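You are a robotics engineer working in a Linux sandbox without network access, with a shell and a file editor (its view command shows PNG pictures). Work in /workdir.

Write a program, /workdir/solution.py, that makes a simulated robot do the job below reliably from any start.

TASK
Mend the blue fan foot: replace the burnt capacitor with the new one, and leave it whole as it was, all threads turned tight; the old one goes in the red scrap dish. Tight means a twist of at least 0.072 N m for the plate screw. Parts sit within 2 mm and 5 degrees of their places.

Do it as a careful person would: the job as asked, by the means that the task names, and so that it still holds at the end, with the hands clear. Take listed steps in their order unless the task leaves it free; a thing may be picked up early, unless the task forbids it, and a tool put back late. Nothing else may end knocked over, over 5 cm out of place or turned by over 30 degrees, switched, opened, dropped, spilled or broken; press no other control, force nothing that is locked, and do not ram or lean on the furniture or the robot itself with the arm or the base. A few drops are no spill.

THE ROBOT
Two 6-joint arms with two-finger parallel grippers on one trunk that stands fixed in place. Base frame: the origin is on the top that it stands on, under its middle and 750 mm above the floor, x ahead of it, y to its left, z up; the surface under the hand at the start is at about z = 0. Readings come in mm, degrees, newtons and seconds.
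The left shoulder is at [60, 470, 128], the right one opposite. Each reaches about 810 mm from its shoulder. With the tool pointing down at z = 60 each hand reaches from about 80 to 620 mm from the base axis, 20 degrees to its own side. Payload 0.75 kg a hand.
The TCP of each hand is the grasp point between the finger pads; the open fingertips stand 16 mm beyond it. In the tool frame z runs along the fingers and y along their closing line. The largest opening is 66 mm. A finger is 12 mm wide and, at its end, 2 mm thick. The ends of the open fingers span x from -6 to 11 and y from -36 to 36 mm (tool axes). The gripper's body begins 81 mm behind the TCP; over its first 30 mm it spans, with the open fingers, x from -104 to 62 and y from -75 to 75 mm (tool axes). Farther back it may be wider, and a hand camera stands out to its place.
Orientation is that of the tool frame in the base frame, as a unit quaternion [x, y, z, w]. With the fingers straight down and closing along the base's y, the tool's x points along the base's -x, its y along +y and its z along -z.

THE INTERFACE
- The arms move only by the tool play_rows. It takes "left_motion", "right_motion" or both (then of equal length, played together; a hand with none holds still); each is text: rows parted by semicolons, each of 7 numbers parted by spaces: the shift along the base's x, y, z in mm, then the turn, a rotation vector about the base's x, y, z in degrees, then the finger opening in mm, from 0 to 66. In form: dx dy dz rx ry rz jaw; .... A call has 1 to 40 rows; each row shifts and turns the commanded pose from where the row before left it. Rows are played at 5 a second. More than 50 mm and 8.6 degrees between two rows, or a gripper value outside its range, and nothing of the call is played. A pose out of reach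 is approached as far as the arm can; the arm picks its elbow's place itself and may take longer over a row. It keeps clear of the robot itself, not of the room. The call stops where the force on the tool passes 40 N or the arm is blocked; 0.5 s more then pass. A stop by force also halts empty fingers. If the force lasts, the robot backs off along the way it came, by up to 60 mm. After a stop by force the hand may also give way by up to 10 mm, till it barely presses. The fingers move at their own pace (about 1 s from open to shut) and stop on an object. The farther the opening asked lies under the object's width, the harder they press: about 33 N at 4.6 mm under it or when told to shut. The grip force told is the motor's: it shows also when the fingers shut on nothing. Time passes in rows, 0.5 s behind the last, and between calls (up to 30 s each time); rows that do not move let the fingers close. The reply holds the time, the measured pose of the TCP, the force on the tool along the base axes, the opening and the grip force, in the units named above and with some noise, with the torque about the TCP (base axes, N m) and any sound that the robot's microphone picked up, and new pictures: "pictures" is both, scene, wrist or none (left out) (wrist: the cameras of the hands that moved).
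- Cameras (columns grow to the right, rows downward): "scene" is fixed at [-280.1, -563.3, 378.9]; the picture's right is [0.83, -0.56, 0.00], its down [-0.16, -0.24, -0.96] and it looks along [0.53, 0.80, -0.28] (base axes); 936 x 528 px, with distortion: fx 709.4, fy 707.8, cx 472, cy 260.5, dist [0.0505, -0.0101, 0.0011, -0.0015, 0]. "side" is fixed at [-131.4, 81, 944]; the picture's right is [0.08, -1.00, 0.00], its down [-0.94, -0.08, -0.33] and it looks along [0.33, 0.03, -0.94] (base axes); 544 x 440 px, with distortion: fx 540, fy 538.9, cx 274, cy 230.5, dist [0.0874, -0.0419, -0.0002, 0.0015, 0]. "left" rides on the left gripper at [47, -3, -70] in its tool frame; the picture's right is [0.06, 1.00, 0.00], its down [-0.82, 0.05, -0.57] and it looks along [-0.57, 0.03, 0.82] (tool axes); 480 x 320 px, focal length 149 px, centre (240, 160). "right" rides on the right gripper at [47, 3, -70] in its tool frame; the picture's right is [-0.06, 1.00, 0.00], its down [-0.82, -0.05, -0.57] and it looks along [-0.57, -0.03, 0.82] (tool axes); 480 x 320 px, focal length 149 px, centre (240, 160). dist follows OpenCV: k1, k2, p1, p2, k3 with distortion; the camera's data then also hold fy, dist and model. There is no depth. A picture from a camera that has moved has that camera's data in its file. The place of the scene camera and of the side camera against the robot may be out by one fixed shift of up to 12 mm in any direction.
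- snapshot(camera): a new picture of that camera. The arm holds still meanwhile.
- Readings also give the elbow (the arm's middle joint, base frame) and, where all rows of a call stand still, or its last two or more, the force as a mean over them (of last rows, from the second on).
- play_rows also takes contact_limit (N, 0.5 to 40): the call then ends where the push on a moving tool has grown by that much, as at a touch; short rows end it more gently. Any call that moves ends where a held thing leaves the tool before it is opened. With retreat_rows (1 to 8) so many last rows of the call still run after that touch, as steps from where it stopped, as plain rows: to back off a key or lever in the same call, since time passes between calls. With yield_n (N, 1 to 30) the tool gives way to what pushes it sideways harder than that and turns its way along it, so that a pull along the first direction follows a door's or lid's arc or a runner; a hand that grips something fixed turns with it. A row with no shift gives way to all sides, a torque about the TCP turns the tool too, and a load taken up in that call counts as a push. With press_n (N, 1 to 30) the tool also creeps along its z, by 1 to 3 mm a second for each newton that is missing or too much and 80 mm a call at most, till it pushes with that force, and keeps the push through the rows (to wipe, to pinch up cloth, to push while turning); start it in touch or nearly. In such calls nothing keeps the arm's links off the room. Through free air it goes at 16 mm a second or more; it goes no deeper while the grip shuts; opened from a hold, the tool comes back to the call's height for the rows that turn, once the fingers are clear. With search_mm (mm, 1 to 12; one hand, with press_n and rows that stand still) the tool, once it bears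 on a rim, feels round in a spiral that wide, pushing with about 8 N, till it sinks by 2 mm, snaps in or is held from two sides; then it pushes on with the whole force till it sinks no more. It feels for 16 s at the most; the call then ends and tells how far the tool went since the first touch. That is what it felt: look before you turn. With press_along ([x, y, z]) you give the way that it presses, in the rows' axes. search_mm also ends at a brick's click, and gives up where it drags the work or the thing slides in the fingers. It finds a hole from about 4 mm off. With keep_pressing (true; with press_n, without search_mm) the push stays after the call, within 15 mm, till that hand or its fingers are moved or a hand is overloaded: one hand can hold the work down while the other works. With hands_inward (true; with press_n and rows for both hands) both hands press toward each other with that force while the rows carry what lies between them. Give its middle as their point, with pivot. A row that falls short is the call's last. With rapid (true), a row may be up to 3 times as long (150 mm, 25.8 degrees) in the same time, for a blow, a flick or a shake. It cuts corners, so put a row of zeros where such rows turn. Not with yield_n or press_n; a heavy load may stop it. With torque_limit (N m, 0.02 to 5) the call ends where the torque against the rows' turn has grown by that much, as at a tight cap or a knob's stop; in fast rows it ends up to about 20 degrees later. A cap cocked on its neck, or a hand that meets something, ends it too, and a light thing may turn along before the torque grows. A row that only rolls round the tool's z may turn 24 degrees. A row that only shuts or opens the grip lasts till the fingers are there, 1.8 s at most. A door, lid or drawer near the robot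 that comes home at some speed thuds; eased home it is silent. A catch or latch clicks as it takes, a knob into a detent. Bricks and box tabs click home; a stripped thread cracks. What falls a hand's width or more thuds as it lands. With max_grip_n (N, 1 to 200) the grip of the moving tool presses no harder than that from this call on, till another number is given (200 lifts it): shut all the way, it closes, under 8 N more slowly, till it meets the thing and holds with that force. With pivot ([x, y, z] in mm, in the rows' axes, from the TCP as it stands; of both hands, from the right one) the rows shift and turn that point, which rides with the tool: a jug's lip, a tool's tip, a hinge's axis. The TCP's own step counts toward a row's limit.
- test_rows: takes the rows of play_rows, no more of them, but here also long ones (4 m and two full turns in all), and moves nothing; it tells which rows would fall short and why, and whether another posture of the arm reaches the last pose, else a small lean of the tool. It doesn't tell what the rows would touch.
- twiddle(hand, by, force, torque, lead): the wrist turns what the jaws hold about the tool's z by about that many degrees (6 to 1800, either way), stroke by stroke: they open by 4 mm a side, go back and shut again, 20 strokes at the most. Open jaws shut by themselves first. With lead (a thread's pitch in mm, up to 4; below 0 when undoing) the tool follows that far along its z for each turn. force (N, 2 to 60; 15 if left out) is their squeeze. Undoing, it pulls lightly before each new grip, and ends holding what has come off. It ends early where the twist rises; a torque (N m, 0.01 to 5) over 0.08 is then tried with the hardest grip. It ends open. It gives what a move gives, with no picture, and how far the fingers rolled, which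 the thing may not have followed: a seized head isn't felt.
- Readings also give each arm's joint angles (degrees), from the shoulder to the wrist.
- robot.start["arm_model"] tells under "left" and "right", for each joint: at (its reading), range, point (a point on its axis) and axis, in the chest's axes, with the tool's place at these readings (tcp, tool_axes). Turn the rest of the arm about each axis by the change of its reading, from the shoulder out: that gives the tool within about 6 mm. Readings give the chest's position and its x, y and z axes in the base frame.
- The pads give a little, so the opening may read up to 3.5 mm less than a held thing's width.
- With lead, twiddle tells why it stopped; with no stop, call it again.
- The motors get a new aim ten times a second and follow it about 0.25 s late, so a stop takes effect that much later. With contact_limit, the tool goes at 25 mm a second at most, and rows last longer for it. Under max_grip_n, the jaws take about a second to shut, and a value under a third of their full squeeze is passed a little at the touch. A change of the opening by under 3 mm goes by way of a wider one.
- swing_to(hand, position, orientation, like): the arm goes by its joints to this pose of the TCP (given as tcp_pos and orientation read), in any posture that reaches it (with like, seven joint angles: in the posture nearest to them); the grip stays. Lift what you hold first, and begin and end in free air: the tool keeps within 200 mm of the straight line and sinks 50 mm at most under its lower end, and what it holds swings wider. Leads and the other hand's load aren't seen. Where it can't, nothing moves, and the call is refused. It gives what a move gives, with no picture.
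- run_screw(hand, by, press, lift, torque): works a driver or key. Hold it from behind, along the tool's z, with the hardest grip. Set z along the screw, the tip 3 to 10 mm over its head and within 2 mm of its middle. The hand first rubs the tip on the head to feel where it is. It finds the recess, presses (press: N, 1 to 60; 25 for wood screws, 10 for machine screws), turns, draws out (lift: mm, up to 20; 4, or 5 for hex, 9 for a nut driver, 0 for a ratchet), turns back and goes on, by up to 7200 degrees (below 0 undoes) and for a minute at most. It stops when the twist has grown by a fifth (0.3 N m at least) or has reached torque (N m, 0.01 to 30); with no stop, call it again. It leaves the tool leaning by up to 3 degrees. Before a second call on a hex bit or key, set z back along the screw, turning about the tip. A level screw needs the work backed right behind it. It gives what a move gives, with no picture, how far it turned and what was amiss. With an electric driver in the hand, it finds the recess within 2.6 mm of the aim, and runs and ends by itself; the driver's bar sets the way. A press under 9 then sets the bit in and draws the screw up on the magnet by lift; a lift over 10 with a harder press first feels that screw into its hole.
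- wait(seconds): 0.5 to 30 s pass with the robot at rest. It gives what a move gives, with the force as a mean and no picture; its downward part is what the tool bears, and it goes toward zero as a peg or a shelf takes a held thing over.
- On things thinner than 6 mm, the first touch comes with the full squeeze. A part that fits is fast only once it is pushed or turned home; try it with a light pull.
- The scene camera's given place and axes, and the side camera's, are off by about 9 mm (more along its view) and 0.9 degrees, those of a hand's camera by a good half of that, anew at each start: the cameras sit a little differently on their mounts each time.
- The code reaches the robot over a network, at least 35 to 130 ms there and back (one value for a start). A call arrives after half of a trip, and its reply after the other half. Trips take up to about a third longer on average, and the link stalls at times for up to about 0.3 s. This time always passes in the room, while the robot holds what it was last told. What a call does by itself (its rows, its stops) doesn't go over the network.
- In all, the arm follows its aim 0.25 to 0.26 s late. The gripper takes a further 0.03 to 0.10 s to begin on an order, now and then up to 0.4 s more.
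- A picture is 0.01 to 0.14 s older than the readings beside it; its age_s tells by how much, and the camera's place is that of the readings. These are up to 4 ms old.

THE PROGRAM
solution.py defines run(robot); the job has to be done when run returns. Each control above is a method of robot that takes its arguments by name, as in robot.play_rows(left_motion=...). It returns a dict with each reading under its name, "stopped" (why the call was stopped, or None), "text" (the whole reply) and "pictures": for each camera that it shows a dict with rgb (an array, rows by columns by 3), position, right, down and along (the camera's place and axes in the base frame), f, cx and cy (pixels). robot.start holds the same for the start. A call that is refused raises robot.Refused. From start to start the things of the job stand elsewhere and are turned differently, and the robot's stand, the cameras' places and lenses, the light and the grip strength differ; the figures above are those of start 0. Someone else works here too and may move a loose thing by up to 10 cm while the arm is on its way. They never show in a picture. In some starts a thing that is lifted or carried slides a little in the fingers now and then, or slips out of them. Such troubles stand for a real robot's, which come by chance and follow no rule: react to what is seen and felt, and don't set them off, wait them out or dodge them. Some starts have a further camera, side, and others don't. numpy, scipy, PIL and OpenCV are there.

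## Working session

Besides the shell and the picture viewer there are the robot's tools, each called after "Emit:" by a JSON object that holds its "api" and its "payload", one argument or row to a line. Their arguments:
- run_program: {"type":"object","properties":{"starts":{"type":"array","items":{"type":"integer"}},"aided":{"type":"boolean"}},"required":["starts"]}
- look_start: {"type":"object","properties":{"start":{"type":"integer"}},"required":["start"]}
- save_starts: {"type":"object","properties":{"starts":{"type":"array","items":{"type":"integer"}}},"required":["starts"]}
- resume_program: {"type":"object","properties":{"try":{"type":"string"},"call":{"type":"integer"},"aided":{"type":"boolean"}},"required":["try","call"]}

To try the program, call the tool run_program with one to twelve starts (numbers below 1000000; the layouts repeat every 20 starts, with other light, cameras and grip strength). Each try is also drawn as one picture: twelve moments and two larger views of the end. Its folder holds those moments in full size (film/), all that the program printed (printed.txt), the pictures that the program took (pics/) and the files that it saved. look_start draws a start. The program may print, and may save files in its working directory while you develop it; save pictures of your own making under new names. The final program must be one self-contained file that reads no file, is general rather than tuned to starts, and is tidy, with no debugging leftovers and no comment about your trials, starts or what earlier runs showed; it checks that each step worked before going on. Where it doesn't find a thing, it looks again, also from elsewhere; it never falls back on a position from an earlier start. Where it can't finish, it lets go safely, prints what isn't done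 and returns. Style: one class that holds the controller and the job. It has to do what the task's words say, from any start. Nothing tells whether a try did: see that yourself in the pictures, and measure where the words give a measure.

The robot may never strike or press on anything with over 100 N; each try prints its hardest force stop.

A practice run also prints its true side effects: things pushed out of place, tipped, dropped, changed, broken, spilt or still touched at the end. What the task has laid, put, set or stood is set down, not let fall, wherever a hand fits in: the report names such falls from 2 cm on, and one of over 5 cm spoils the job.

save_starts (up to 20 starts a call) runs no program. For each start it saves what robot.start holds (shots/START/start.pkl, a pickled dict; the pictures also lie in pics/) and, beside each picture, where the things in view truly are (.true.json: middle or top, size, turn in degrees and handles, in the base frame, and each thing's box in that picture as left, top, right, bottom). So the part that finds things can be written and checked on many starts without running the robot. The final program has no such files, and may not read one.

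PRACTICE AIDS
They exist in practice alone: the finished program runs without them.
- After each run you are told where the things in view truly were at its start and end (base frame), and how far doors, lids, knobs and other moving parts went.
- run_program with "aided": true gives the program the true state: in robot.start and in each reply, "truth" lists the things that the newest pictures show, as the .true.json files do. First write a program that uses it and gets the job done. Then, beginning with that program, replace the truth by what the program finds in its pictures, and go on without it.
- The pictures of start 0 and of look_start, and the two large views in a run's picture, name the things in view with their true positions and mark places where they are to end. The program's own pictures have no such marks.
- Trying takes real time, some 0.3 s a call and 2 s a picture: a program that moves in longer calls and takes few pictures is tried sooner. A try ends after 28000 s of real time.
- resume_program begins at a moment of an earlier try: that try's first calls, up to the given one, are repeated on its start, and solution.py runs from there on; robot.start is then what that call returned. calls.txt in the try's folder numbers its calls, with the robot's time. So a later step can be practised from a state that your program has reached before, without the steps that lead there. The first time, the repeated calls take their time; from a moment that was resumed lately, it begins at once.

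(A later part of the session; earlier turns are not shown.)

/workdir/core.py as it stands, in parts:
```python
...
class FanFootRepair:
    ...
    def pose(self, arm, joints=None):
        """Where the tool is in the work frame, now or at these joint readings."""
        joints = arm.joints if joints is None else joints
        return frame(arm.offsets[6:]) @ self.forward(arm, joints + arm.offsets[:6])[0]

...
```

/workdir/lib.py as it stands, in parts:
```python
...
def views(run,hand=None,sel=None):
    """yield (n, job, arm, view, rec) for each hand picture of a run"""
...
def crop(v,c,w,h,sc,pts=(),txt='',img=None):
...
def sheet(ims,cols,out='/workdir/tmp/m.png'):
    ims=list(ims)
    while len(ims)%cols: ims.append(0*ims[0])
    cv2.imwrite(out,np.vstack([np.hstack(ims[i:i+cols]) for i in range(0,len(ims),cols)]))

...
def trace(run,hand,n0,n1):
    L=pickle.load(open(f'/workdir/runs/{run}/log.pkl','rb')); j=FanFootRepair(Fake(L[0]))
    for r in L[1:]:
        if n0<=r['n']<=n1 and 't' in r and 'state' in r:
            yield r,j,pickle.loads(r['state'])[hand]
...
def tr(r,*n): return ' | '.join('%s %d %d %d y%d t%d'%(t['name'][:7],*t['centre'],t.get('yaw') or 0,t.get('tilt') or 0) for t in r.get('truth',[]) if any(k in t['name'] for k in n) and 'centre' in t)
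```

Emit:
{"api": "run_program", "payload": {
  "starts": [200,201,212,213,218,215,211,208],
  "aided": true
}}

```text
start 200: the program ran to its end; ended at 547 s after 208 calls; force stops 1, the hardest at 48 N; side effects: rp plate is still touched; picture: runs/033_start200/film.png
truly, at the start (base frame, mm): bottom plate middle [185.0, 30.0, 55.0], turned -90.0 degrees; new capacitor middle [141.0, -163.0, 21.0], turned 171.0 degrees; plate screw middle [130.0, 85.0, 47.0], turned -90.0 degrees; plate screw middle [240.0, 85.0, 47.0], turned -90.0 degrees; plate screw middle [130.0, -25.0, 47.0], turned -90.0 degrees; plate screw middle [240.0, -25.0, 47.0], turned -90.0 degrees; red scrap dish top [255.0, 215.0, 12.0], turned -90.0 degrees; blue work shorts middle [390.0, -455.0, 29.0], its own corners (two of the hem, then the upper outer ends) [[356.0, -501.0, 2.0], [452.0, -490.0, 1.0], [458.0, -496.0, 35.0], [391.0, -542.0, 1.0]], the middle of its top edge [479.0, -444.0, 55.0], 24% lying open; red scrap dish middle [255.0, 215.0, 17.0], turned -90.0 degrees; cross screwdriver middle [255.0, -175.0, 112.0], turned 173.0 degrees; fan foot leaflet middle [462.0, 77.0, 133.0], turned -86.0 degrees; blue fan foot middle [185.0, 30.0, 30.0], turned -90.0 degrees; repair tray middle [185.0, 30.0, 42.0], turned -90.0 degrees
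truly, at the end (base frame, mm): bottom plate middle [95.0, 178.0, 62.0], turned -89.0 degrees; new capacitor middle [66.0, -20.0, 21.0], turned 172.0 degrees; plate screw middle [40.0, 231.0, 64.0], turned 131.0 degrees; plate screw middle [150.0, 234.0, 64.0], turned 46.0 degrees; plate screw middle [42.0, 122.0, 54.0], turned 177.0 degrees; red scrap dish top [162.0, 369.0, 12.0], turned -89.0 degrees; blue fan foot middle [96.0, 180.0, 37.0], turned -89.0 degrees; repair tray middle [97.0, 179.0, 42.0], turned -89.0 degrees; red scrap dish middle [162.0, 369.0, 17.0], turned -89.0 degrees; cross screwdriver middle [170.0, -25.0, 112.0], turned 167.0 degrees; blue work shorts middle [390.0, -455.0, 29.0], its own corners (two of the hem, then the upper outer ends) [[356.0, -501.0, 2.0], [452.0, -490.0, 1.0], [458.0, -496.0, 35.0], [391.0, -542.0, 1.0]], the middle of its top edge [479.0, -444.0, 55.0], 24% lying open; fan foot leaflet middle [462.0, 77.0, 133.0], turned -86.0 degrees

start 201: the program ran to its end; ended at 497 s after 174 calls; force stops 1, the hardest at 43 N; side effects: rp plate is still touched; picture: runs/033_start201/film.png
truly, at the start (base frame, mm): bottom plate middle [185.0, 30.0, 55.0], turned -90.0 degrees; new capacitor middle [323.0, -64.0, 13.0], turned 53.0 degrees; plate screw middle [130.0, 85.0, 47.0], turned -90.0 degrees; plate screw middle [240.0, 85.0, 47.0], turned -90.0 degrees; plate screw middle [130.0, -25.0, 47.0], turned -90.0 degrees; plate screw middle [240.0, -25.0, 47.0], turned -90.0 degrees; red scrap dish top [240.0, 176.0, 12.0], turned 151.0 degrees; cross screwdriver middle [255.0, -175.0, 112.0], turned 173.0 degrees; blue fan foot middle [185.0, 30.0, 30.0], turned -90.0 degrees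; repair tray middle [185.0, 30.0, 42.0], turned -90.0 degrees; fan foot leaflet middle [472.0, 103.0, 133.0], turned -89.0 degrees; red scrap dish middle [240.0, 176.0, 17.0], turned 151.0 degrees
truly, at the end (base frame, mm): bottom plate middle [95.0, 163.0, 62.0], turned -89.0 degrees; new capacitor middle [324.0, -64.0, 13.0], turned 56.0 degrees; plate screw middle [39.0, 216.0, 64.0], turned 131.0 degrees; plate screw middle [148.0, 218.0, 53.0], turned 75.0 degrees; plate screw middle [41.0, 106.0, 64.0], turned 174.0 degrees; plate screw middle [151.0, 108.0, 54.0], turned 151.0 degrees; red scrap dish top [146.0, 311.0, 12.0], turned 152.0 degrees; blue fan foot middle [93.0, 162.0, 37.0], turned -89.0 degrees; repair tray middle [94.0, 161.0, 42.0], turned -89.0 degrees; red scrap dish middle [146.0, 311.0, 17.0], turned 152.0 degrees; cross screwdriver middle [168.0, -42.0, 112.0], turned 170.0 degrees; blue work shorts middle [390.0, -455.0, 29.0], its own corners (two of the hem, then the upper outer ends) [[356.0, -501.0, 2.0], [452.0, -490.0, 1.0], [458.0, -496.0, 35.0], [391.0, -542.0, 1.0]], the middle of its top edge [479.0, -444.0, 55.0], 24% lying open; fan foot leaflet middle [472.0, 103.0, 133.0], turned -89.0 degrees

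start 212: the program ran to its end; ended at 1371 s after 595 calls; force stops 0; side effects: rp driver is still touched; picture: runs/033_start212/film.png
truly, at the start (base frame, mm): bottom plate middle [185.0, 30.0, 55.0], turned -90.0 degrees; new capacitor middle [184.0, 173.0, 21.0], turned 88.0 degrees; plate screw middle [130.0, 85.0, 47.0], turned -90.0 degrees; plate screw middle [240.0, 85.0, 47.0], turned -90.0 degrees; plate screw middle [130.0, -25.0, 47.0], turned -90.0 degrees; plate screw middle [240.0, -25.0, 47.0], turned -90.0 degrees; red scrap dish top [255.0, 215.0, 12.0], turned -90.0 degrees; cross screwdriver middle [257.0, -175.0, 112.0], turned 176.0 degrees; red scrap dish middle [255.0, 215.0, 17.0], turned -90.0 degrees; blue fan foot middle [185.0, 30.0, 30.0], turned -90.0 degrees; repair tray middle [185.0, 30.0, 42.0], turned -90.0 degrees; fan foot leaflet middle [478.0, 93.0, 133.0], turned -98.0 degrees
truly, at the end (base frame, mm): bottom plate middle [185.0, -39.0, 54.0], turned -89.0 degrees; new capacitor middle [186.0, -38.0, 32.0], turned 91.0 degrees; plate screw middle [130.0, 16.0, 47.0], turned 177.0 degrees; plate screw middle [240.0, 18.0, 47.0], turned 94.0 degrees; plate screw middle [131.0, -94.0, 47.0], turned 112.0 degrees; plate screw middle [241.0, -92.0, 47.0], turned 150.0 degrees; burnt capacitor middle [257.0, 153.0, 25.0], turned -89.0 degrees; red scrap dish top [253.0, 152.0, 12.0], turned -89.0 degrees; cross screwdriver middle [134.0, -83.0, 182.0], turned 66.0 degrees; blue fan foot middle [186.0, -38.0, 30.0], turned -89.0 degrees; repair tray middle [186.0, -38.0, 42.0], turned -89.0 degrees; red scrap dish middle [253.0, 152.0, 17.0], turned -89.0 degrees; fan foot leaflet middle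 [478.0, 93.0, 133.0], turned -98.0 degrees

start 213: the program ran to its end; ended at 551 s after 223 calls; force stops 1, the hardest at 49 N; side effects: rp plate is still touched; picture: runs/033_start213/film.png
truly, at the start (base frame, mm): bottom plate middle [185.0, 80.0, 55.0], turned -90.0 degrees; new capacitor middle [145.0, 205.0, 21.0], turned -57.0 degrees; plate screw middle [130.0, 135.0, 47.0], turned -90.0 degrees; plate screw middle [240.0, 135.0, 47.0], turned -90.0 degrees; plate screw middle [130.0, 25.0, 47.0], turned -90.0 degrees; plate screw middle [240.0, 25.0, 47.0], turned -90.0 degrees; red scrap dish top [255.0, 265.0, 12.0], turned -90.0 degrees; blue work shorts middle [390.0, -405.0, 29.0], its own corners (two of the hem, then the upper outer ends) [[356.0, -451.0, 2.0], [452.0, -440.0, 1.0], [458.0, -446.0, 35.0], [391.0, -492.0, 1.0]], the middle of its top edge [479.0, -394.0, 55.0], 24% lying open; fan foot leaflet middle [463.0, 240.0, 133.0], turned -99.0 degrees; red scrap dish middle [255.0, 265.0, 17.0], turned -90.0 degrees; cross screwdriver middle [257.0, -125.0, 112.0], turned 176.0 degrees; blue fan foot middle [185.0, 80.0, 30.0], turned -90.0 degrees; repair tray middle [185.0, 80.0, 42.0], turned -90.0 degrees
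truly, at the end (base frame, mm): bottom plate middle [97.0, 176.0, 65.0], turned -92.0 degrees; new capacitor middle [61.0, 297.0, 21.0], turned -58.0 degrees; plate screw middle [44.0, 233.0, 52.0], turned -169.0 degrees; plate screw middle [155.0, 227.0, 54.0], turned -145.0 degrees; plate screw middle [39.0, 124.0, 62.0], turned 152.0 degrees; plate screw middle [149.0, 119.0, 66.0], turned 101.0 degrees; red scrap dish top [169.0, 360.0, 12.0], turned -89.0 degrees; blue fan foot middle [102.0, 168.0, 37.0], turned -88.0 degrees; repair tray middle [102.0, 167.0, 42.0], turned -89.0 degrees; red scrap dish middle [169.0, 360.0, 17.0], turned -89.0 degrees; cross screwdriver middle [175.0, -37.0, 112.0], turned 163.0 degrees; blue work shorts middle [390.0, -405.0, 29.0], its own corners (two of the hem, then the upper outer ends) [[356.0, -451.0, 2.0], [452.0, -440.0, 1.0], [458.0, -446.0, 35.0], [391.0, -492.0, 1.0]], the middle of its top edge [479.0, -394.0, 55.0], 24% lying open; fan foot leaflet middle [463.0, 240.0, 133.0], turned -99.0 degrees

start 218: the program ran to its end; ended at 497 s after 173 calls; force stops 1, the hardest at 41 N; side effects: rp plate is still touched; picture: runs/033_start218/film.png
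truly, at the start (base frame, mm): bottom plate middle [185.0, -20.0, 55.0], turned -90.0 degrees; new capacitor middle [138.0, -132.0, 21.0], turned -142.0 degrees; plate screw middle [130.0, 35.0, 47.0], turned -90.0 degrees; plate screw middle [240.0, 35.0, 47.0], turned -90.0 degrees; plate screw middle [130.0, -75.0, 47.0], turned -90.0 degrees; plate screw middle [240.0, -75.0, 47.0], turned -90.0 degrees; red scrap dish top [143.0, 126.0, 12.0], turned -99.0 degrees; cross screwdriver middle [255.0, -225.0, 112.0], turned 173.0 degrees; fan foot leaflet middle [470.0, -45.0, 133.0], turned -101.0 degrees; repair tray middle [185.0, -20.0, 42.0], turned -90.0 degrees; blue fan foot middle [185.0, -20.0, 30.0], turned -90.0 degrees; red scrap dish middle [143.0, 126.0, 17.0], turned -99.0 degrees; blue work shorts middle [390.0, -505.0, 29.0], its own corners (two of the hem, then the upper outer ends) [[356.0, -551.0, 2.0], [452.0, -540.0, 1.0], [458.0, -546.0, 35.0], [391.0, -592.0, 1.0]], the middle of its top edge [479.0, -494.0, 55.0], 24% lying open
truly, at the end (base frame, mm): bottom plate middle [272.0, 175.0, 59.0], turned -89.0 degrees; new capacitor middle [216.0, 61.0, 21.0], turned -153.0 degrees; plate screw middle [221.0, 228.0, 57.0], turned -157.0 degrees; plate screw middle [324.0, 227.0, 57.0], turned 147.0 degrees; plate screw middle [217.0, 118.0, 51.0], turned -153.0 degrees; red scrap dish top [262.0, 316.0, 12.0], turned -108.0 degrees; blue fan foot middle [280.0, 163.0, 30.0], turned -99.0 degrees; repair tray middle [280.0, 163.0, 42.0], turned -99.0 degrees; red scrap dish middle [262.0, 316.0, 17.0], turned -108.0 degrees; cross screwdriver middle [316.0, -50.0, 112.0], turned 159.0 degrees; fan foot leaflet middle [470.0, -45.0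, 133.0], turned -101.0 degrees; blue work shorts middle [390.0, -505.0, 29.0], its own corners (two of the hem, then the upper outer ends) [[356.0, -551.0, 2.0], [452.0, -540.0, 1.0], [458.0, -546.0, 35.0], [391.0, -592.0, 1.0]], the middle of its top edge [479.0, -494.0, 55.0], 24% lying open

start 215: the program ran to its end; ended at 500 s after 171 calls; force stops 1, the hardest at 50 N; side effects: rp plate is still touched; picture: runs/033_start215/film.png
truly, at the start (base frame, mm): bottom plate middle [185.0, 30.0, 55.0], turned -90.0 degrees; new capacitor middle [240.0, -94.0, 21.0], turned -45.0 degrees; plate screw middle [130.0, 85.0, 47.0], turned -90.0 degrees; plate screw middle [240.0, 85.0, 47.0], turned -90.0 degrees; plate screw middle [130.0, -25.0, 47.0], turned -90.0 degrees; plate screw middle [240.0, -25.0, 47.0], turned -90.0 degrees; red scrap dish top [216.0, 181.0, 12.0], turned -53.0 degrees; cross screwdriver middle [257.0, -175.0, 112.0], turned 176.0 degrees; blue fan foot middle [185.0, 30.0, 30.0], turned -90.0 degrees; repair tray middle [185.0, 30.0, 42.0], turned -90.0 degrees; fan foot leaflet middle [457.0, 202.0, 133.0], turned -91.0 degrees; red scrap dish middle [216.0, 181.0, 17.0], turned -53.0 degrees
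truly, at the end (base frame, mm): bottom plate middle [87.0, 178.0, 59.0], turned -83.0 degrees; new capacitor middle [130.0, 42.0, 21.0], turned -46.0 degrees; plate screw middle [26.0, 225.0, 52.0], turned -99.0 degrees; plate screw middle [135.0, 238.0, 53.0], turned 36.0 degrees; plate screw middle [39.0, 118.0, 50.0], turned 27.0 degrees; plate screw middle [148.0, 131.0, 51.0], turned 158.0 degrees; red scrap dish top [118.0, 320.0, 12.0], turned -56.0 degrees; blue fan foot middle [79.0, 167.0, 30.0], turned -92.0 degrees; repair tray middle [80.0, 167.0, 42.0], turned -92.0 degrees; red scrap dish middle [118.0, 320.0, 17.0], turned -56.0 degrees; cross screwdriver middle [142.0, -41.0, 112.0], turned 166.0 degrees; blue work shorts middle [390.0, -455.0, 29.0], its own corners (two of the hem, then the upper outer ends) [[356.0, -501.0, 2.0], [452.0, -490.0, 1.0], [458.0, -496.0, 35.0], [391.0, -542.0, 1.0]], the middle of its top edge [479.0, -444.0, 55.0], 24% lying open; fan foot leaflet middle [457.0, 202.0, 133.0], turned -91.0 degrees

start 211: the program ran to its end; ended at 1372 s after 579 calls; force stops 0; side effects: rp driver is still touched; picture: runs/033_start211/film.png
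truly, at the start (base frame, mm): bottom plate middle [185.0, 30.0, 55.0], turned -90.0 degrees; new capacitor middle [329.0, 78.0, 13.0], turned 18.0 degrees; plate screw middle [130.0, 85.0, 47.0], turned -90.0 degrees; plate screw middle [240.0, 85.0, 47.0], turned -90.0 degrees; plate screw middle [130.0, -25.0, 47.0], turned -90.0 degrees; plate screw middle [240.0, -25.0, 47.0], turned -90.0 degrees; red scrap dish top [151.0, 176.0, 12.0], turned 24.0 degrees; blue work shorts middle [390.0, -455.0, 29.0], its own corners (two of the hem, then the upper outer ends) [[356.0, -501.0, 2.0], [452.0, -490.0, 1.0], [458.0, -496.0, 35.0], [391.0, -542.0, 1.0]], the middle of its top edge [479.0, -444.0, 55.0], 24% lying open; red scrap dish middle [151.0, 176.0, 17.0], turned 24.0 degrees; cross screwdriver middle [257.0, -175.0, 112.0], turned 176.0 degrees; fan foot leaflet middle [472.0, 23.0, 133.0], turned -93.0 degrees; blue fan foot middle [185.0, 30.0, 30.0], turned -90.0 degrees; repair tray middle [185.0, 30.0, 42.0], turned -90.0 degrees
truly, at the end (base frame, mm): bottom plate middle [187.0, -42.0, 54.0], turned -89.0 degrees; new capacitor middle [186.0, -43.0, 32.0], turned 91.0 degrees; plate screw middle [130.0, 11.0, 47.0], turned -168.0 degrees; plate screw middle [240.0, 13.0, 47.0], turned 137.0 degrees; plate screw middle [132.0, -99.0, 47.0], turned 152.0 degrees; plate screw middle [242.0, -97.0, 47.0], turned -153.0 degrees; burnt capacitor middle [153.0, 107.0, 25.0], turned -88.0 degrees; red scrap dish top [151.0, 109.0, 12.0], turned 25.0 degrees; cross screwdriver middle [139.0, -97.0, 173.0], turned 8.0 degrees; blue fan foot middle [186.0, -43.0, 30.0], turned -89.0 degrees; repair tray middle [187.0, -42.0, 42.0], turned -89.0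 degrees; red scrap dish middle [151.0, 109.0, 17.0], turned 25.0 degrees; fan foot leaflet middle [472.0, 23.0, 133.0], turned -93.0 degrees

start 208: the program ran to its end; ended at 556 s after 226 calls; force stops 0; side effects: rp foot was pushed out of place; picture: runs/033_start208/film.png
truly, at the start (base frame, mm): bottom plate middle [185.0, 80.0, 55.0], turned -90.0 degrees; new capacitor middle [183.0, -119.0, 21.0], turned 70.0 degrees; plate screw middle [130.0, 135.0, 47.0], turned -90.0 degrees; plate screw middle [240.0, 135.0, 47.0], turned -90.0 degrees; plate screw middle [130.0, 25.0, 47.0], turned -90.0 degrees; plate screw middle [240.0, 25.0, 47.0], turned -90.0 degrees; red scrap dish top [217.0, 218.0, 12.0], turned 5.0 degrees; blue work shorts middle [390.0, -405.0, 29.0], its own corners (two of the hem, then the upper outer ends) [[356.0, -451.0, 2.0], [452.0, -440.0, 1.0], [458.0, -446.0, 35.0], [391.0, -492.0, 1.0]], the middle of its top edge [479.0, -394.0, 55.0], 24% lying open; red scrap dish middle [217.0, 218.0, 17.0], turned 5.0 degrees; cross screwdriver middle [257.0, -125.0, 112.0], turned 176.0 degrees; fan foot leaflet middle [473.0, 156.0, 133.0], turned -78.0 degrees; blue fan foot middle [185.0, 80.0, 30.0], turned -90.0 degrees
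truly, at the end (base frame, mm): bottom plate middle [154.0, 4.0, 58.0], turned -115.0 degrees; new capacitor middle [186.0, -233.0, 21.0], turned 71.0 degrees; plate screw middle [122.0, 110.0, 12.0], turned 0.0 degrees; plate screw middle [227.0, 31.0, 60.0], turned -105.0 degrees; plate screw middle [44.0, 51.0, 4.0], turned 14.0 degrees; plate screw middle [180.0, -68.0, 65.0], turned -157.0 degrees; burnt capacitor middle [227.0, -48.0, 49.0], turned -48.0 degrees; red scrap dish top [213.0, 109.0, 12.0], turned 7.0 degrees; blue fan foot middle [227.0, -49.0, 48.0], turned -48.0 degrees; repair tray middle [184.0, -35.0, 42.0], turned -89.0 degrees; red scrap dish middle [213.0, 109.0, 17.0], turned 7.0 degrees; cross screwdriver middle [258.0, -238.0, 112.0], turned 176.0 degrees; blue work shorts middle [390.0, -405.0, 29.0], its own corners (two of the hem, then the upper outer ends) [[356.0, -451.0, 2.0], [452.0, -440.0, 1.0], [458.0, -446.0, 35.0], [391.0, -492.0, 1.0]], the middle of its top edge [479.0, -394.0, 55.0], 24% lying open; fan foot leaflet middle [473.0, 156.0, 133.0], turned -78.0 degrees
```

```bash
cd /workdir; for s in 200 201 213 218 215 208 211 212; do echo == $s; grep -E "DONE undo|rim along|held plate" runs/033_start$s/dbg.txt | head -3 | cut -c1-420; done
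```

```text
== 200
#177 DONE undo_screws 504.0 bottom  191 -42 55 y-89 t0 | new cap 146 -234 21 y171 t0 | plate s 135 12 51 y131 t0 | plate s 245 14 51 y46 t0 | plate s 137 -98 52 y172 t0 | plate s 246 -96 52 y-177 t0 | blue fa 191 -42 30 y-89 t0
held plate 0.57 [ 0.01 -0.33  1.49  1.33  1.98 -0.41]
rim along 0.033007428
== 201
#144 DONE undo_screws 454.8 bottom  185 -38 55 y-90 t0 | new cap 324 -64 13 y56 t0 | plate s 129 16 52 y136 t0 | plate s 239 18 51 y74 t0 | plate s 130 -94 52 y175 t0 | plate s 240 -93 52 y151 t0 | blue fa 185 -38 30 y-89 t0
held plate 0.67 [-0.08 -0.90  0.88  0.67 -0.62 -0.37]
rim along 0.0
== 213
#191 DONE undo_screws 509.8 bottom  190 -45 55 y-91 t0 | new cap 152 87 21 y-59 t0 | plate s 136 11 52 y-176 t0 | plate s 245 10 52 y-145 t0 | plate s 135 -100 52 y155 t0 | plate s 245 -100 52 y116 t0 | blue fa 190 -44 30 y-90 t0
held plate 0.70 [ 0.12 -1.03  0.64  0.99  0.19  0.77]
rim along 0.0
== 218
#138 DONE undo_screws 448.7 bottom  186 -40 55 y-91 t0 | new cap 139 -151 21 y-143 t0 | plate s 131 15 52 y-173 t0 | plate s 241 16 52 y108 t0 | plate s 131 -95 51 y-152 t0 | plate s 241 -94 52 y147 t0 | blue fa 186 -39 30 y-90 t0
held plate 0.75 [ 0.03 -1.08  2.63  0.64  0.30 -0.97]
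rim along 0.0
== 215
#143 DONE undo_screws 459.2 bottom  186 -38 55 y-88 t0 | new cap 243 -159 21 y-43 t0 | plate s 128 15 52 y-97 t0 | plate s 238 19 52 y42 t0 | plate s 133 -95 52 y23 t0 | plate s 243 -90 52 y150 t0 | blue fa 186 -38 30 y-88 t0
held plate 0.62 [-0.20 -1.43  2.25  0.29  1.07 -0.10]
rim along 0.0
== 208
#161 DONE undo_screws 475.6 bottom  184 -36 55 y-90 t0 | new cap 186 -233 21 y71 t0 | plate s 128 19 52 y-162 t0 | plate s 237 21 52 y-125 t0 | plate s 129 -91 52 y-161 t0 | plate s 239 -90 52 y-180 t0 | blue fa 183 -35 30 y-89 t0
held plate 0.51 [ 0.17  0.45  0.90 -0.70 -0.09 -0.09]
rim along 0.0
== 211
#143 DONE undo_screws 454.5 bottom  185 -42 55 y-90 t0 | new cap 329 78 13 y18 t0 | plate s 129 13 52 y-135 t0 | plate s 239 14 52 y175 t0 | plate s 131 -98 52 y-177 t0 | plate s 241 -96 52 y-121 t0 | blue fa 185 -42 30 y-89 t0
held plate 0.81 [ 0.04 -0.94 -0.02  1.04  0.11  0.04]
rim along 0.0
== 212
#152 DONE undo_screws 457.5 bottom  187 -40 55 y-89 t0 | new cap 184 107 21 y89 t0 | plate s 130 14 52 y-154 t0 | plate s 240 17 52 y131 t0 | plate s 133 -96 52 y133 t0 | plate s 243 -93 52 y178 t0 | blue fa 187 -39 30 y-88 t0
held plate 0.82 [ 0.15 -0.31 -0.39  0.23  0.02  0.22]
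rim along 0.0
```

```bash
cd /workdir && grep -v " look " runs/033_start212/dbg.txt | cut -c1-260
```

```text
#42 DONE get_ready 62.3 bottom  186 -37 55 y-89 t0 | new cap 183 111 21 y89 t0 | plate s 130 18 47 y-89 t0 | plate s 240 19 47 y-89 t0 | plate s 132 -92 47 y-89 t0 | plate s 242 -91 47 y-89 t0 | blue fa 186 -37 30 y-89 t0
#152 DONE undo_screws 457.5 bottom  187 -40 55 y-89 t0 | new cap 184 107 21 y89 t0 | plate s 130 14 52 y-154 t0 | plate s 240 17 52 y131 t0 | plate s 133 -96 52 y133 t0 | plate s 243 -93 52 y178 t0 | blue fa 187 -39 30 y-88 t0
held plate 0.82 [ 0.15 -0.31 -0.39  0.23  0.02  0.22]
rim along 0.0
#193 DONE take_plate_off 514.1 bottom  84 188 20 y-89 t0 | new cap 184 107 21 y89 t0 | plate s 26 241 12 y-146 t0 | plate s 136 244 12 y131 t0 | plate s 29 131 12 y133 t0 | plate s 140 133 15 y-171 t32 | burnt c 187 -39 32 y-88 t0 | blue fa 187 -39 30 y-88 t0
#203 pinch t 534.2 [-77.24 -39.11  51.74] [90.09 25.68 -0.29] F [0.70 0.10 0.70] Mz 0.04 o 4.0
  ! 212 play_rows ['heard: pop']
#213 pulled t 550.5 [ 1.35  4.27 98.96] [-89.81 -29.25   0.07] F [ 1.40 -1.40  0.20] Mz 0.01 o 14.0
    burnt c 188 -36 81 y-88 t0 | blue fa 187 -39 30 y-88 t0
    burnt c 256 152 45 y-88 t1 | red scr 254 151 17 y-89 t0
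    burnt c 258 153 25 y-89 t0 | red scr 255 151 17 y-89 t0
#235 DONE remove_old_capacitor 579.1 bottom  83 188 20 y-89 t0 | new cap 184 108 21 y89 t0 | plate s 26 242 12 y-146 t0 | plate s 136 244 12 y131 t0 | plate s 29 132 12 y133 t0 | plate s 140 134 15 y-171 t32 | burnt c 258 153 25 y-89 t0 | blue fa 187 -39 30 y-
#237 spot 3.8 [  2.50 148.00  20.50   0.00   0.00  90.00]
     fit 0.71 [  2.73 147.89  20.48   0.00  -0.00  86.81] new cap 184 108 21 y89 t0
plan left 30 [ 0.00 -0.00  0.00]
#239 spot 7.1 [  1.23 146.39  20.50   0.00   0.00  90.00]
     fit 0.93 [  1.62 147.57  20.01  -0.01   0.01  88.31] new cap 184 108 21 y89 t0
#241 spot 4.7 [  1.62 146.07  20.50   0.00   0.00  90.00]
     fit 0.87 [  1.39 147.44  19.54  -0.02   0.02  87.92] new cap 184 108 21 y89 t0
#250 grip t 603.2 [  1.00 150.84  35.10] [87.59 -0.65  0.07] F [-0.90 -0.50  3.80] Mz 0.02 o 14.0
    new cap 184 108 20 y89 t0
    new cap 183 110 89 y89 t0
    new cap 186 -38 57 y92 t1 | blue fa 187 -39 30 y-88 t0
  ! 271 play_rows ['heard: snap']
peck 4.6 [-0.20  0.13 -1.04 -0.38  0.06 -0.25]
    new cap 187 -39 32 y91 t0
press [ 0.30 -0.60  9.80] [-0.31  0.25 -1.14 -0.56  0.02 -0.28]
    new cap 187 -39 32 y91 t0
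press [-0.40  1.10 10.10] [-0.30  0.23 -1.14 -0.49  0.05 -0.25]
    new cap 187 -39 32 y91 t0
press [-0.90  2.20 14.50] [-0.30  0.13 -1.22 -0.45  0.06 -0.25]
    new cap 187 -39 32 y91 t0
press [ 0.40 -1.10 20.90] [-0.40  0.16 -1.23 -0.43  0.05 -0.26]
    new cap 187 -39 32 y91 t0
    new cap 187 -39 32 y91 t0 | blue fa 187 -39 30 y-88 t0
#285 DONE fit_new_capacitor 646.5 bottom  83 188 20 y-89 t0 | new cap 187 -39 32 y91 t0 | plate s 26 242 12 y-146 t0 | plate s 136 244 12 y131 t0 | plate s 29 132 12 y133 t0 | plate s 140 134 15 y-171 t32 | burnt c 258 152 25 y-89 t0 | blue fa 187 -39 30 y-88 
rest plate 0.88 [-96.41 230.14  15.51   0.19   0.11  -0.53]
held plate 0.74 [ 0.01  0.09  0.58  0.36 -0.22  0.12]
held plate 0.81 [ 0.07 -0.12  0.45  0.68 -0.18  0.31]
peck [-0.41 -0.10 -0.86 -0.56 -0.10  0.13]
    bottom  187 -39 55 y-88 t0 | plate s 130 15 52 y-147 t0 | plate s 240 18 52 y130 t0 | plate s 133 -95 52 y133 t0 | plate s 243 -92 52 y-180 t0
#326 DONE put_plate_back 700.4 bottom  187 -39 55 y-88 t0 | new cap 187 -39 32 y91 t0 | plate s 130 15 52 y-147 t0 | plate s 240 18 52 y130 t0 | plate s 133 -95 52 y133 t0 | plate s 243 -92 52 y-180 t0 | burnt c 258 152 25 y-89 t0 | blue fa 187 -39 30 y-88 t0
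#414 DONE run_screws_in 1072.1 bottom  185 -38 55 y-89 t0 | new cap 186 -37 32 y90 t0 | plate s 130 17 47 y-173 t0 | plate s 240 19 47 y107 t0 | plate s 131 -93 47 y112 t0 | plate s 241 -91 47 y162 t0 | burnt c 257 154 25 y-89 t0 | blue fa 186 -37 30 y-89 t0
  ! 441 play_rows ['stopped in row 3 (right hand): the torque grew by the amount asked; the commanded pose is now the measured one']
tighten [ 55.00 -55.00] [-0.46  0.60 51.14] [-0.19  0.61 51.13] True 11
  ! 455 play_rows ['stopped in row 14 (right hand): the torque grew by the amount asked; the commanded pose is now the measured one']
tighten [-55.00  55.00] [ 0.01 -0.59 51.82] [ 0.20 -0.32 50.84] True 71
  ! 468 play_rows ['stopped in row 29 (right hand): the torque grew by the amount asked; the commanded pose is now the measured one']
tighten [55.00 55.00] [ 2.18 -0.63 53.38] [-2.45 -1.21 50.10] True 167
tighten [-55.00 -55.00] [ 2.16  5.67 49.54] [ 0.66  1.57 49.09] False 179
tighten [-55.00 -55.00] [ 1.07  5.41 45.68] [ 0.95  2.20 45.56] False 179
tighten [-55.00 -55.00] [ 4.10  6.54 49.90] [ 2.35  0.01 45.57] False 178
tighten [-55.00 -55.00] [ 0.23  6.81 45.92] [ 1.47  3.01 45.47] False 178
tighten [-55.00 -55.00] [ 2.48  8.24 45.77] [ 1.19  2.85 45.67] False 178
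tighten [-55.00 -55.00] [ 3.16  5.21 49.52] [-3.68 -0.68 47.31] False 178
Traceback (most recent call last):
  File "solution.py", line 1193, in main
    try: getattr(d,STEPS[d.stage])()
         ~~~~~~~~~~~~~~~~~~~~~~~~~^^
  File "solution.py", line 1125, in tighten_screws
    self.tighten(self.right, screw)
    ~~~~~~~~~~~~^^^^^^^^^^^^^^^^^^^
  File "solution.py", line 1102, in tighten
    raise RuntimeError("a screw doesn't get tight")
RuntimeError: a screw doesn't get tight

    bottom  185 -39 54 y-89 t0 | new cap 186 -38 32 y91 t0 | plate s 130 16 47 y177 t0 | plate s 240 18 47 y94 t0 | plate s 131 -94 47 y112 t0 | plate s 241 -92 47 y150 t0 | burnt c 257 153 25 y-89 t0 | cross s 134 -83 182 y66 t85 | blue fa 186 -38 30 y-89 t0 
```

```bash
cd /workdir && tail -22 runs/033_start215/dbg.txt | cut -c1-260; tail -4 runs/033_start215/moves.txt; tail -4 runs/033_start201/moves.txt; cat > tmp/a.py <<'E'
from lib import *
for run,n0,n1 in (('033_start215',156,169),('033_start212',166,180)):
  for r,j,a in trace(run,'left',n0,n1):
    print(r['n'],r['call'][0],r['t'],j.pose(a)[:3,3],a.force,a.opening,tr(r,'bottom','blue fan','plate s'))
E
./py tmp/a.py
```

```text
#65 look left 0.85 [ 0.67 -0.29  0.08 -0.03  0.07 -0.36]
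#92 look right 0.98 [-0.50 -0.58 -0.00  0.06 -0.35  0.02]
#94 look right 0.90 [-0.23  0.95  0.31 -0.32  0.11 -0.03]
#96 look right 0.97 [-1.03 -1.32  0.59 -0.08 -0.29 -0.00]
#98 look right 0.98 [ 0.11  0.06  0.19 -0.00 -0.01  0.07]
#104 look right 0.97 [ 0.07 -0.10  0.15  0.06 -0.02  0.04]
#124 look right 0.98 [ 0.31  1.17 -0.06 -0.05 -0.10  0.91]
#143 DONE undo_screws 459.2 bottom  186 -38 55 y-88 t0 | new cap 243 -159 21 y-43 t0 | plate s 128 15 52 y-97 t0 | plate s 238 19 52 y42 t0 | plate s 133 -95 52 y23 t0 | plate s 243 -90 52 y150 t0 | blue fa 186 -38 30 y-88 t0
#149 look left 0.87 [ 0.82  1.34  0.23  0.07  0.12 -0.79]
held plate 0.62 [-0.20 -1.43  2.25  0.29  1.07 -0.10]
rim along 0.0
  ! 168 play_rows ['stopped in row 7 (left hand): the force on the tool passed its limit at 50 N (the readings are from after the stop); the commanded pose is now the measured one']
):
           ~~~~~~~~~^^^^^^^^^^^^^^^^^^^^^^^^^^^^^^^^^^^^^^^^^^^^^^^^^^^^^^^^^^^^^^^^^^^^^^^^
  File "solution.py", line 371, in play
    require(options or "left the tool" in reason, f"the {arm.name} arm was stopped: {reason}")
    ~~~~~~~^^^^^^^^^^^^^^^^^^^^^^^^^^^^^^^^^^^^^^^^^^^^^^^^^^^^^^^^^^^^^^^^^^^^^^^^^^^^^^^^^^^
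  File "solution.py", line 42, in require
    raise RuntimeError(trouble)
RuntimeError: the left arm was stopped: stopped in row 7 (left hand): the force on the tool passed its limit at 50 N (the readings are from after the stop); the commanded pose is now the measured one

    bottom  87 178 59 y-83 t1 | new cap 130 42 21 y-46 t0 | plate s 26 224 52 y-99 t0 | plate s 135 238 53 y36 t1 | plate s 39 118 50 y27 t1 | plate s 148 131 51 y158 t1 | blue fa 79 167 30 y-92 t0 | cross s 142 -41 112 y166 t88 | fan foo 457 202 133 y-91 t0
#144 right [-53.08 -56.54 270.00] [ 0.07 -1.07 -0.01 -0.08  0.07 -0.06] [ 0.17 -0.72 -0.81] [-0.60 -1.70 -1.50]
#145 right [  -0.20 -302.75  270.00] [-1.50 -0.28  3.32  0.79 -0.80  0.39] [ 0.03 -0.42 -0.75] [-0.70  0.00  0.70]
#151 left [ 0.00 -3.30 83.00] [ 0.02 -0.92 -1.97  0.14 -0.13 -0.02] [-0.12 -1.25 -0.54] [ 0.00 -1.80 -0.30]
#167 left [-97.09 230.21  86.76] [ 5.39 -8.12  6.88 -2.43 -0.20  1.36] [ 0.18 -0.95 -0.24] [ 3.80 -9.70  2.70]
#145 right [-56.24 -58.47 270.00] [-0.09 -0.27 -1.05 -0.02  0.04 -0.08] [ 0.03 -0.95 -0.84] [ 0.00  0.80 -0.90]
#146 right [   1.92 -302.33  270.00] [-0.10 -2.55  2.90  0.93 -1.01 -0.21] [ 0.28 -0.65 -0.92] [-0.40 -1.40  0.20]
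#154 left [ 0.00 -3.30 83.00] [ 1.03 -2.84  0.69 -0.62 -0.22 -0.17] [-0.13 -0.88 -1.02] [-0.10 -1.60  1.70]
#170 left [-96.72 229.80  88.15] [ 5.83 -9.61  7.58 -2.34 -0.74  0.04] [ 0.17 -0.68 -0.72] [ 3.70 -7.60  1.30]
156 play_rows 483.4 [ 0.17 -3.33 69.92] [ 0.90 -2.50  1.00] 34.0 bottom  186 -38 55 y-88 t0 | plate s 128 15 52 y-97 t0 | plate s 238 19 52 y42 t0 | plate s 133 -95 52 y23 t0 | plate s 243 -90 52 y150 t0 | blue fa 186 -38 30 y-88 t0
157 play_rows 484.5 [-0.09 -2.82 68.01] [ 0.40 -3.30  0.80] 34.0 bottom  186 -38 55 y-88 t0 | plate s 128 15 52 y-97 t0 | plate s 238 19 52 y42 t0 | plate s 133 -95 52 y23 t0 | plate s 243 -90 52 y150 t0 | blue fa 186 -38 30 y-88 t0
158 play_rows 485.9 [ 0.01 -2.71 67.33] [ 0.60 -2.50  1.70] 13.9 bottom  185 -38 55 y-88 t0 | plate s 128 15 52 y-97 t0 | plate s 238 19 52 y42 t0 | plate s 133 -95 52 y23 t0 | plate s 243 -90 52 y150 t0 | blue fa 186 -38 30 y-88 t0
159 play_rows 487.0 [-0.37 -1.78 67.54] [-0.10  2.40 -2.10] 13.9 bottom  185 -37 55 y-88 t0 | plate s 128 15 52 y-97 t0 | plate s 238 19 52 y42 t0 | plate s 133 -95 52 y23 t0 | plate s 243 -90 52 y150 t0 | blue fa 186 -38 30 y-88 t0
160 play_rows 488.0 [-0.16 -1.40 69.86] [-0.90  3.70 -2.40] 13.9 bottom  185 -36 57 y-88 t0 | plate s 128 15 52 y-97 t0 | plate s 238 20 52 y42 t0 | plate s 133 -95 52 y22 t0 | plate s 242 -90 52 y150 t0 | blue fa 185 -37 30 y-88 t0
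161 play_rows 489.1 [ 0.02 -1.91 72.46] [-1.50  4.50 -3.80] 13.9 bottom  185 -37 60 y-88 t0 | plate s 128 15 52 y-97 t0 | plate s 238 19 53 y42 t0 | plate s 133 -95 52 y22 t0 | plate s 242 -90 52 y150 t0 | blue fa 185 -37 30 y-88 t0
162 play_rows 490.1 [ 0.29 -2.66 75.26] [-0.60  6.20 -4.10] 13.9 bottom  186 -38 62 y-88 t0 | plate s 128 14 55 y-97 t1 | plate s 239 19 55 y42 t0 | plate s 133 -96 54 y23 t0 | plate s 243 -91 55 y150 t0 | blue fa 186 -38 32 y-88 t1
163 play_rows 491.2 [ 0.27 -3.48 78.96] [-0.90  5.10 -4.20] 13.9 bottom  186 -38 66 y-88 t0 | plate s 129 14 58 y-97 t2 | plate s 239 18 59 y42 t0 | plate s 133 -97 58 y23 t0 | plate s 243 -92 59 y150 t0 | blue fa 186 -38 34 y-88 t3
164 play_rows 492.2 [ 0.56 -3.14 80.86] [ 0.20  4.80 -5.20] 13.9 bottom  186 -38 68 y-88 t1 | plate s 129 14 60 y-97 t3 | plate s 239 18 61 y43 t1 | plate s 134 -96 60 y23 t1 | plate s 243 -91 61 y150 t1 | blue fa 186 -38 35 y-88 t3
165 play_rows 493.3 [ 0.77 -3.63 85.86] [ 0.80  4.30 -5.90] 13.9 bottom  186 -39 73 y-88 t1 | plate s 129 13 64 y-97 t4 | plate s 239 18 66 y43 t1 | plate s 134 -97 65 y23 t1 | plate s 244 -92 67 y150 t1 | blue fa 186 -38 37 y-88 t4
167 play_rows 497.4 [-91.70 222.09  93.63] [ 3.80 -9.70  2.70] 13.9 bottom  87 181 80 y-85 t17 | plate s 28 225 56 y-101 t15 | plate s 137 238 58 y42 t17 | plate s 36 123 88 y25 t17 | plate s 146 133 90 y154 t17 | blue fa 81 165 52 y-93 t15
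168 play_rows 499.3 [-91.55 219.83  70.15] [-0.60 -0.10  0.70] 14.5 bottom  87 178 59 y-83 t1 | plate s 26 224 52 y-99 t0 | plate s 135 238 52 y36 t1 | plate s 39 118 50 y27 t1 | plate s 148 131 51 y158 t1 | blue fa 79 167 30 y-92 t0
166 play_rows 481.6 [-0.03 -3.76 70.67] [-3.00  5.10 -0.30] 33.6 bottom  187 -40 55 y-89 t0 | plate s 130 14 52 y-154 t0 | plate s 240 17 52 y131 t0 | plate s 133 -96 52 y133 t0 | plate s 243 -93 52 y178 t0 | blue fa 187 -39 30 y-88 t0
167 play_rows 482.6 [ 0.32 -4.04 68.47] [-0.70 -0.70  0.30] 33.6 bottom  187 -40 55 y-89 t0 | plate s 130 14 52 y-154 t0 | plate s 240 17 52 y131 t0 | plate s 133 -96 52 y133 t0 | plate s 243 -93 52 y178 t0 | blue fa 187 -39 30 y-88 t0
168 play_rows 484.0 [ 0.34 -3.93 68.46] [ 0.20 -3.40  1.60] 13.8 bottom  187 -40 55 y-89 t0 | plate s 130 14 52 y-154 t0 | plate s 240 17 52 y131 t0 | plate s 133 -96 52 y133 t0 | plate s 243 -93 52 y178 t0 | blue fa 187 -39 30 y-88 t0
169 play_rows 485.0 [-0.16 -2.45 69.32] [-0.80  2.90 -2.80] 13.8 bottom  187 -38 55 y-89 t0 | plate s 131 14 52 y-154 t0 | plate s 240 17 52 y131 t0 | plate s 133 -96 52 y132 t0 | plate s 243 -93 52 y178 t0 | blue fa 187 -39 30 y-88 t0
170 play_rows 485.9 [ 0.94 -2.53 72.82] [-1.90  3.50 -2.10] 13.8 bottom  188 -39 59 y-89 t0 | plate s 131 14 52 y-147 t0 | plate s 241 17 52 y131 t0 | plate s 133 -96 52 y133 t0 | plate s 243 -93 52 y179 t0 | blue fa 187 -39 30 y-88 t0
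171 play_rows 486.9 [ 0.83 -2.67 74.01] [-0.70  4.90 -3.10] 13.8 bottom  188 -39 60 y-88 t0 | plate s 130 15 53 y-145 t0 | plate s 240 18 53 y131 t0 | plate s 134 -96 52 y133 t0 | plate s 244 -93 52 y179 t0 | blue fa 187 -39 30 y-88 t0
172 play_rows 488.1 [ 0.60 -4.54 78.39] [-1.50  4.40 -1.90] 13.8 bottom  188 -40 65 y-88 t0 | plate s 130 13 57 y-145 t0 | plate s 240 16 57 y131 t0 | plate s 133 -97 57 y133 t0 | plate s 243 -94 57 y179 t0 | blue fa 187 -39 30 y-88 t0
173 play_rows 489.1 [ 0.43 -4.63 81.89] [-0.60  5.30 -2.70] 13.8 bottom  188 -40 68 y-88 t0 | plate s 130 13 61 y-145 t0 | plate s 240 16 61 y131 t0 | plate s 133 -97 60 y133 t0 | plate s 243 -94 60 y179 t0 | blue fa 187 -39 30 y-88 t0
174 play_rows 490.0 [ 0.29 -3.68 83.03] [-0.80  2.80 -2.60] 13.8 bottom  188 -40 69 y-88 t1 | plate s 130 13 62 y-145 t1 | plate s 240 17 62 y131 t1 | plate s 133 -96 61 y133 t1 | plate s 243 -93 61 y179 t1 | blue fa 187 -39 30 y-88 t0
175 play_rows 491.0 [ 0.48 -4.50 87.32] [-0.80  4.00 -2.60] 13.8 bottom  188 -40 73 y-88 t1 | plate s 130 13 67 y-145 t1 | plate s 240 16 66 y131 t1 | plate s 133 -97 66 y133 t1 | plate s 243 -94 65 y179 t1 | blue fa 187 -39 30 y-88 t0
177 play_rows 495.0 [-96.90 229.77  90.82] [ 0.90 -1.90 -2.30] 13.8 bottom  83 190 77 y-88 t1 | plate s 26 243 68 y-146 t1 | plate s 136 246 69 y131 t1 | plate s 29 134 70 y133 t1 | plate s 139 136 70 y179 t1 | blue fa 187 -39 30 y-88 t0
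178 play_rows 497.2 [-97.47 229.91  52.72] [-0.40  1.60 -2.30] 13.8 bottom  83 191 39 y-88 t0 | plate s 25 244 31 y-146 t0 | plate s 135 247 31 y131 t0 | plate s 28 134 31 y133 t0 | plate s 138 137 31 y179 t0 | blue fa 187 -39 30 y-88 t0
179 play_rows 498.2 [-97.66 228.31  50.33] [-0.30 -1.00 -0.90] 13.8 bottom  83 189 36 y-89 t1 | plate s 25 242 28 y-146 t1 | plate s 135 245 28 y131 t1 | plate s 28 132 29 y133 t1 | plate s 138 135 29 y179 t1 | blue fa 187 -39 30 y-88 t0
180 play_rows 499.2 [-97.55 229.83  47.86] [ 0.40  0.10 -1.20] 13.8 bottom  83 190 34 y-89 t1 | plate s 25 243 25 y-146 t1 | plate s 135 246 25 y131 t1 | plate s 28 133 27 y133 t1 | plate s 138 136 27 y179 t1 | blue fa 187 -39 30 y-88 t0
```

View /workdir/runs/033_start215/film.png

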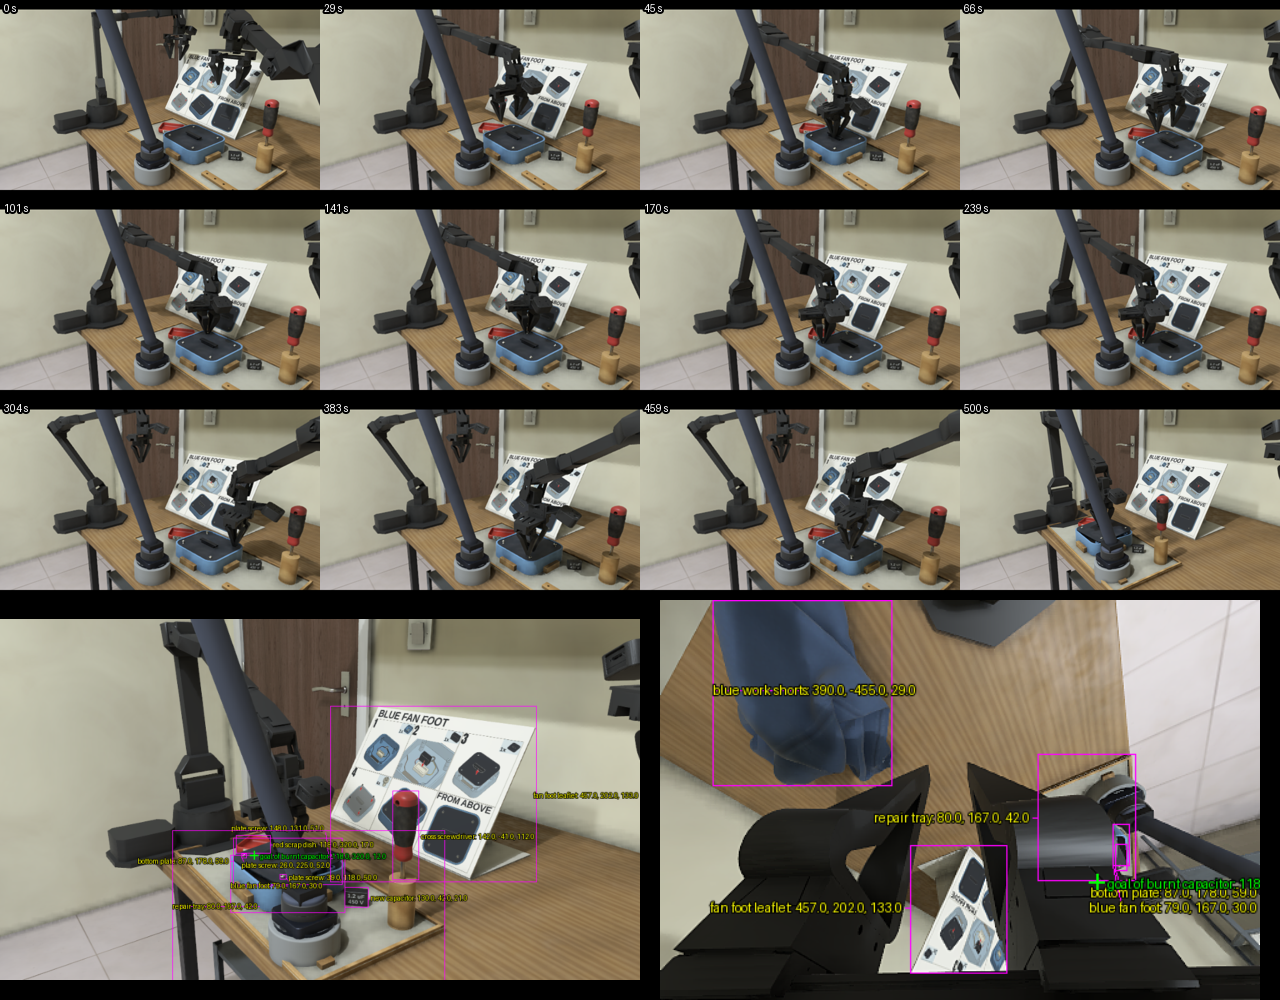

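```bash
cd /workdir && cat > tmp/a.py <<'E'
from lib import *
ims=[]
for s in (200,201,213,218,215,208,211,212):
    run='033_start%d'%s
    L=pickle.load(open(f'runs/{run}/log.pkl','rb'))
    for r in L[1:]:
        if 'left' in r.get('pictures',{}) and 'state' in r and pickle.loads(r['state'])['left'].load is not None: break
    for n,j,a,v,r in views(run,'left',[r['n']]):
        print(s,n,tr(r,'blue fan','bottom'),[np.array(q['left_force'])[2] for q in L[n-7:n]])
        ims.append(crop(v,(240,160),400,320,1,txt=s))
sheet(ims,4)
E
./py tmp/a.py
```

```text
200 203 bottom  190 -41 73 y-89 t1 | blue fa 191 -41 43 y-89 t2 [np.float64(-3.9), np.float64(-4.1), np.float64(-5.7), np.float64(-5.5), np.float64(-5.4), np.float64(-6.1), np.float64(-5.3)]
201 169 bottom  184 -39 73 y-89 t1 | blue fa 184 -38 37 y-90 t4 [np.float64(-3.1), np.float64(-4.5), np.float64(-3.9), np.float64(-3.1), np.float64(-5.3), np.float64(-4.8), np.float64(-4.5)]
213 218 bottom  191 -44 73 y-90 t1 | blue fa 191 -44 41 y-90 t3 [np.float64(-3.7), np.float64(-3.8), np.float64(-4.3), np.float64(-4.4), np.float64(-6.1), np.float64(-5.4), np.float64(-6.3)]
218 165 bottom  186 -40 73 y-89 t2 | blue fa 185 -40 37 y-89 t4 [np.float64(-4.0), np.float64(-3.9), np.float64(-4.8), np.float64(-4.4), np.float64(-4.8), np.float64(-5.9), np.float64(-5.1)]
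215 166 bottom  186 -39 73 y-88 t1 | blue fa 186 -38 37 y-88 t4 [np.float64(-2.1), np.float64(-2.4), np.float64(-3.8), np.float64(-4.1), np.float64(-4.2), np.float64(-5.2), np.float64(-5.9)]
208 185 bottom  183 -36 75 y-89 t2 | blue fa 184 -35 38 y-89 t5 [np.float64(-4.6), np.float64(-3.5), np.float64(-4.5), np.float64(-3.9), np.float64(-5.7), np.float64(-5.6), np.float64(-5.0)]
211 170 bottom  185 -41 72 y-90 t1 | blue fa 185 -41 30 y-89 t0 [np.float64(-2.1), np.float64(-2.7), np.float64(-2.6), np.float64(-2.7), np.float64(-3.3), np.float64(-2.6), np.float64(-2.8)]
212 176 bottom  188 -40 73 y-88 t1 | blue fa 187 -39 30 y-88 t0 [np.float64(-2.8), np.float64(-2.1), np.float64(-3.1), np.float64(-1.9), np.float64(-2.7), np.float64(-2.6), np.float64(-2.6)]
```

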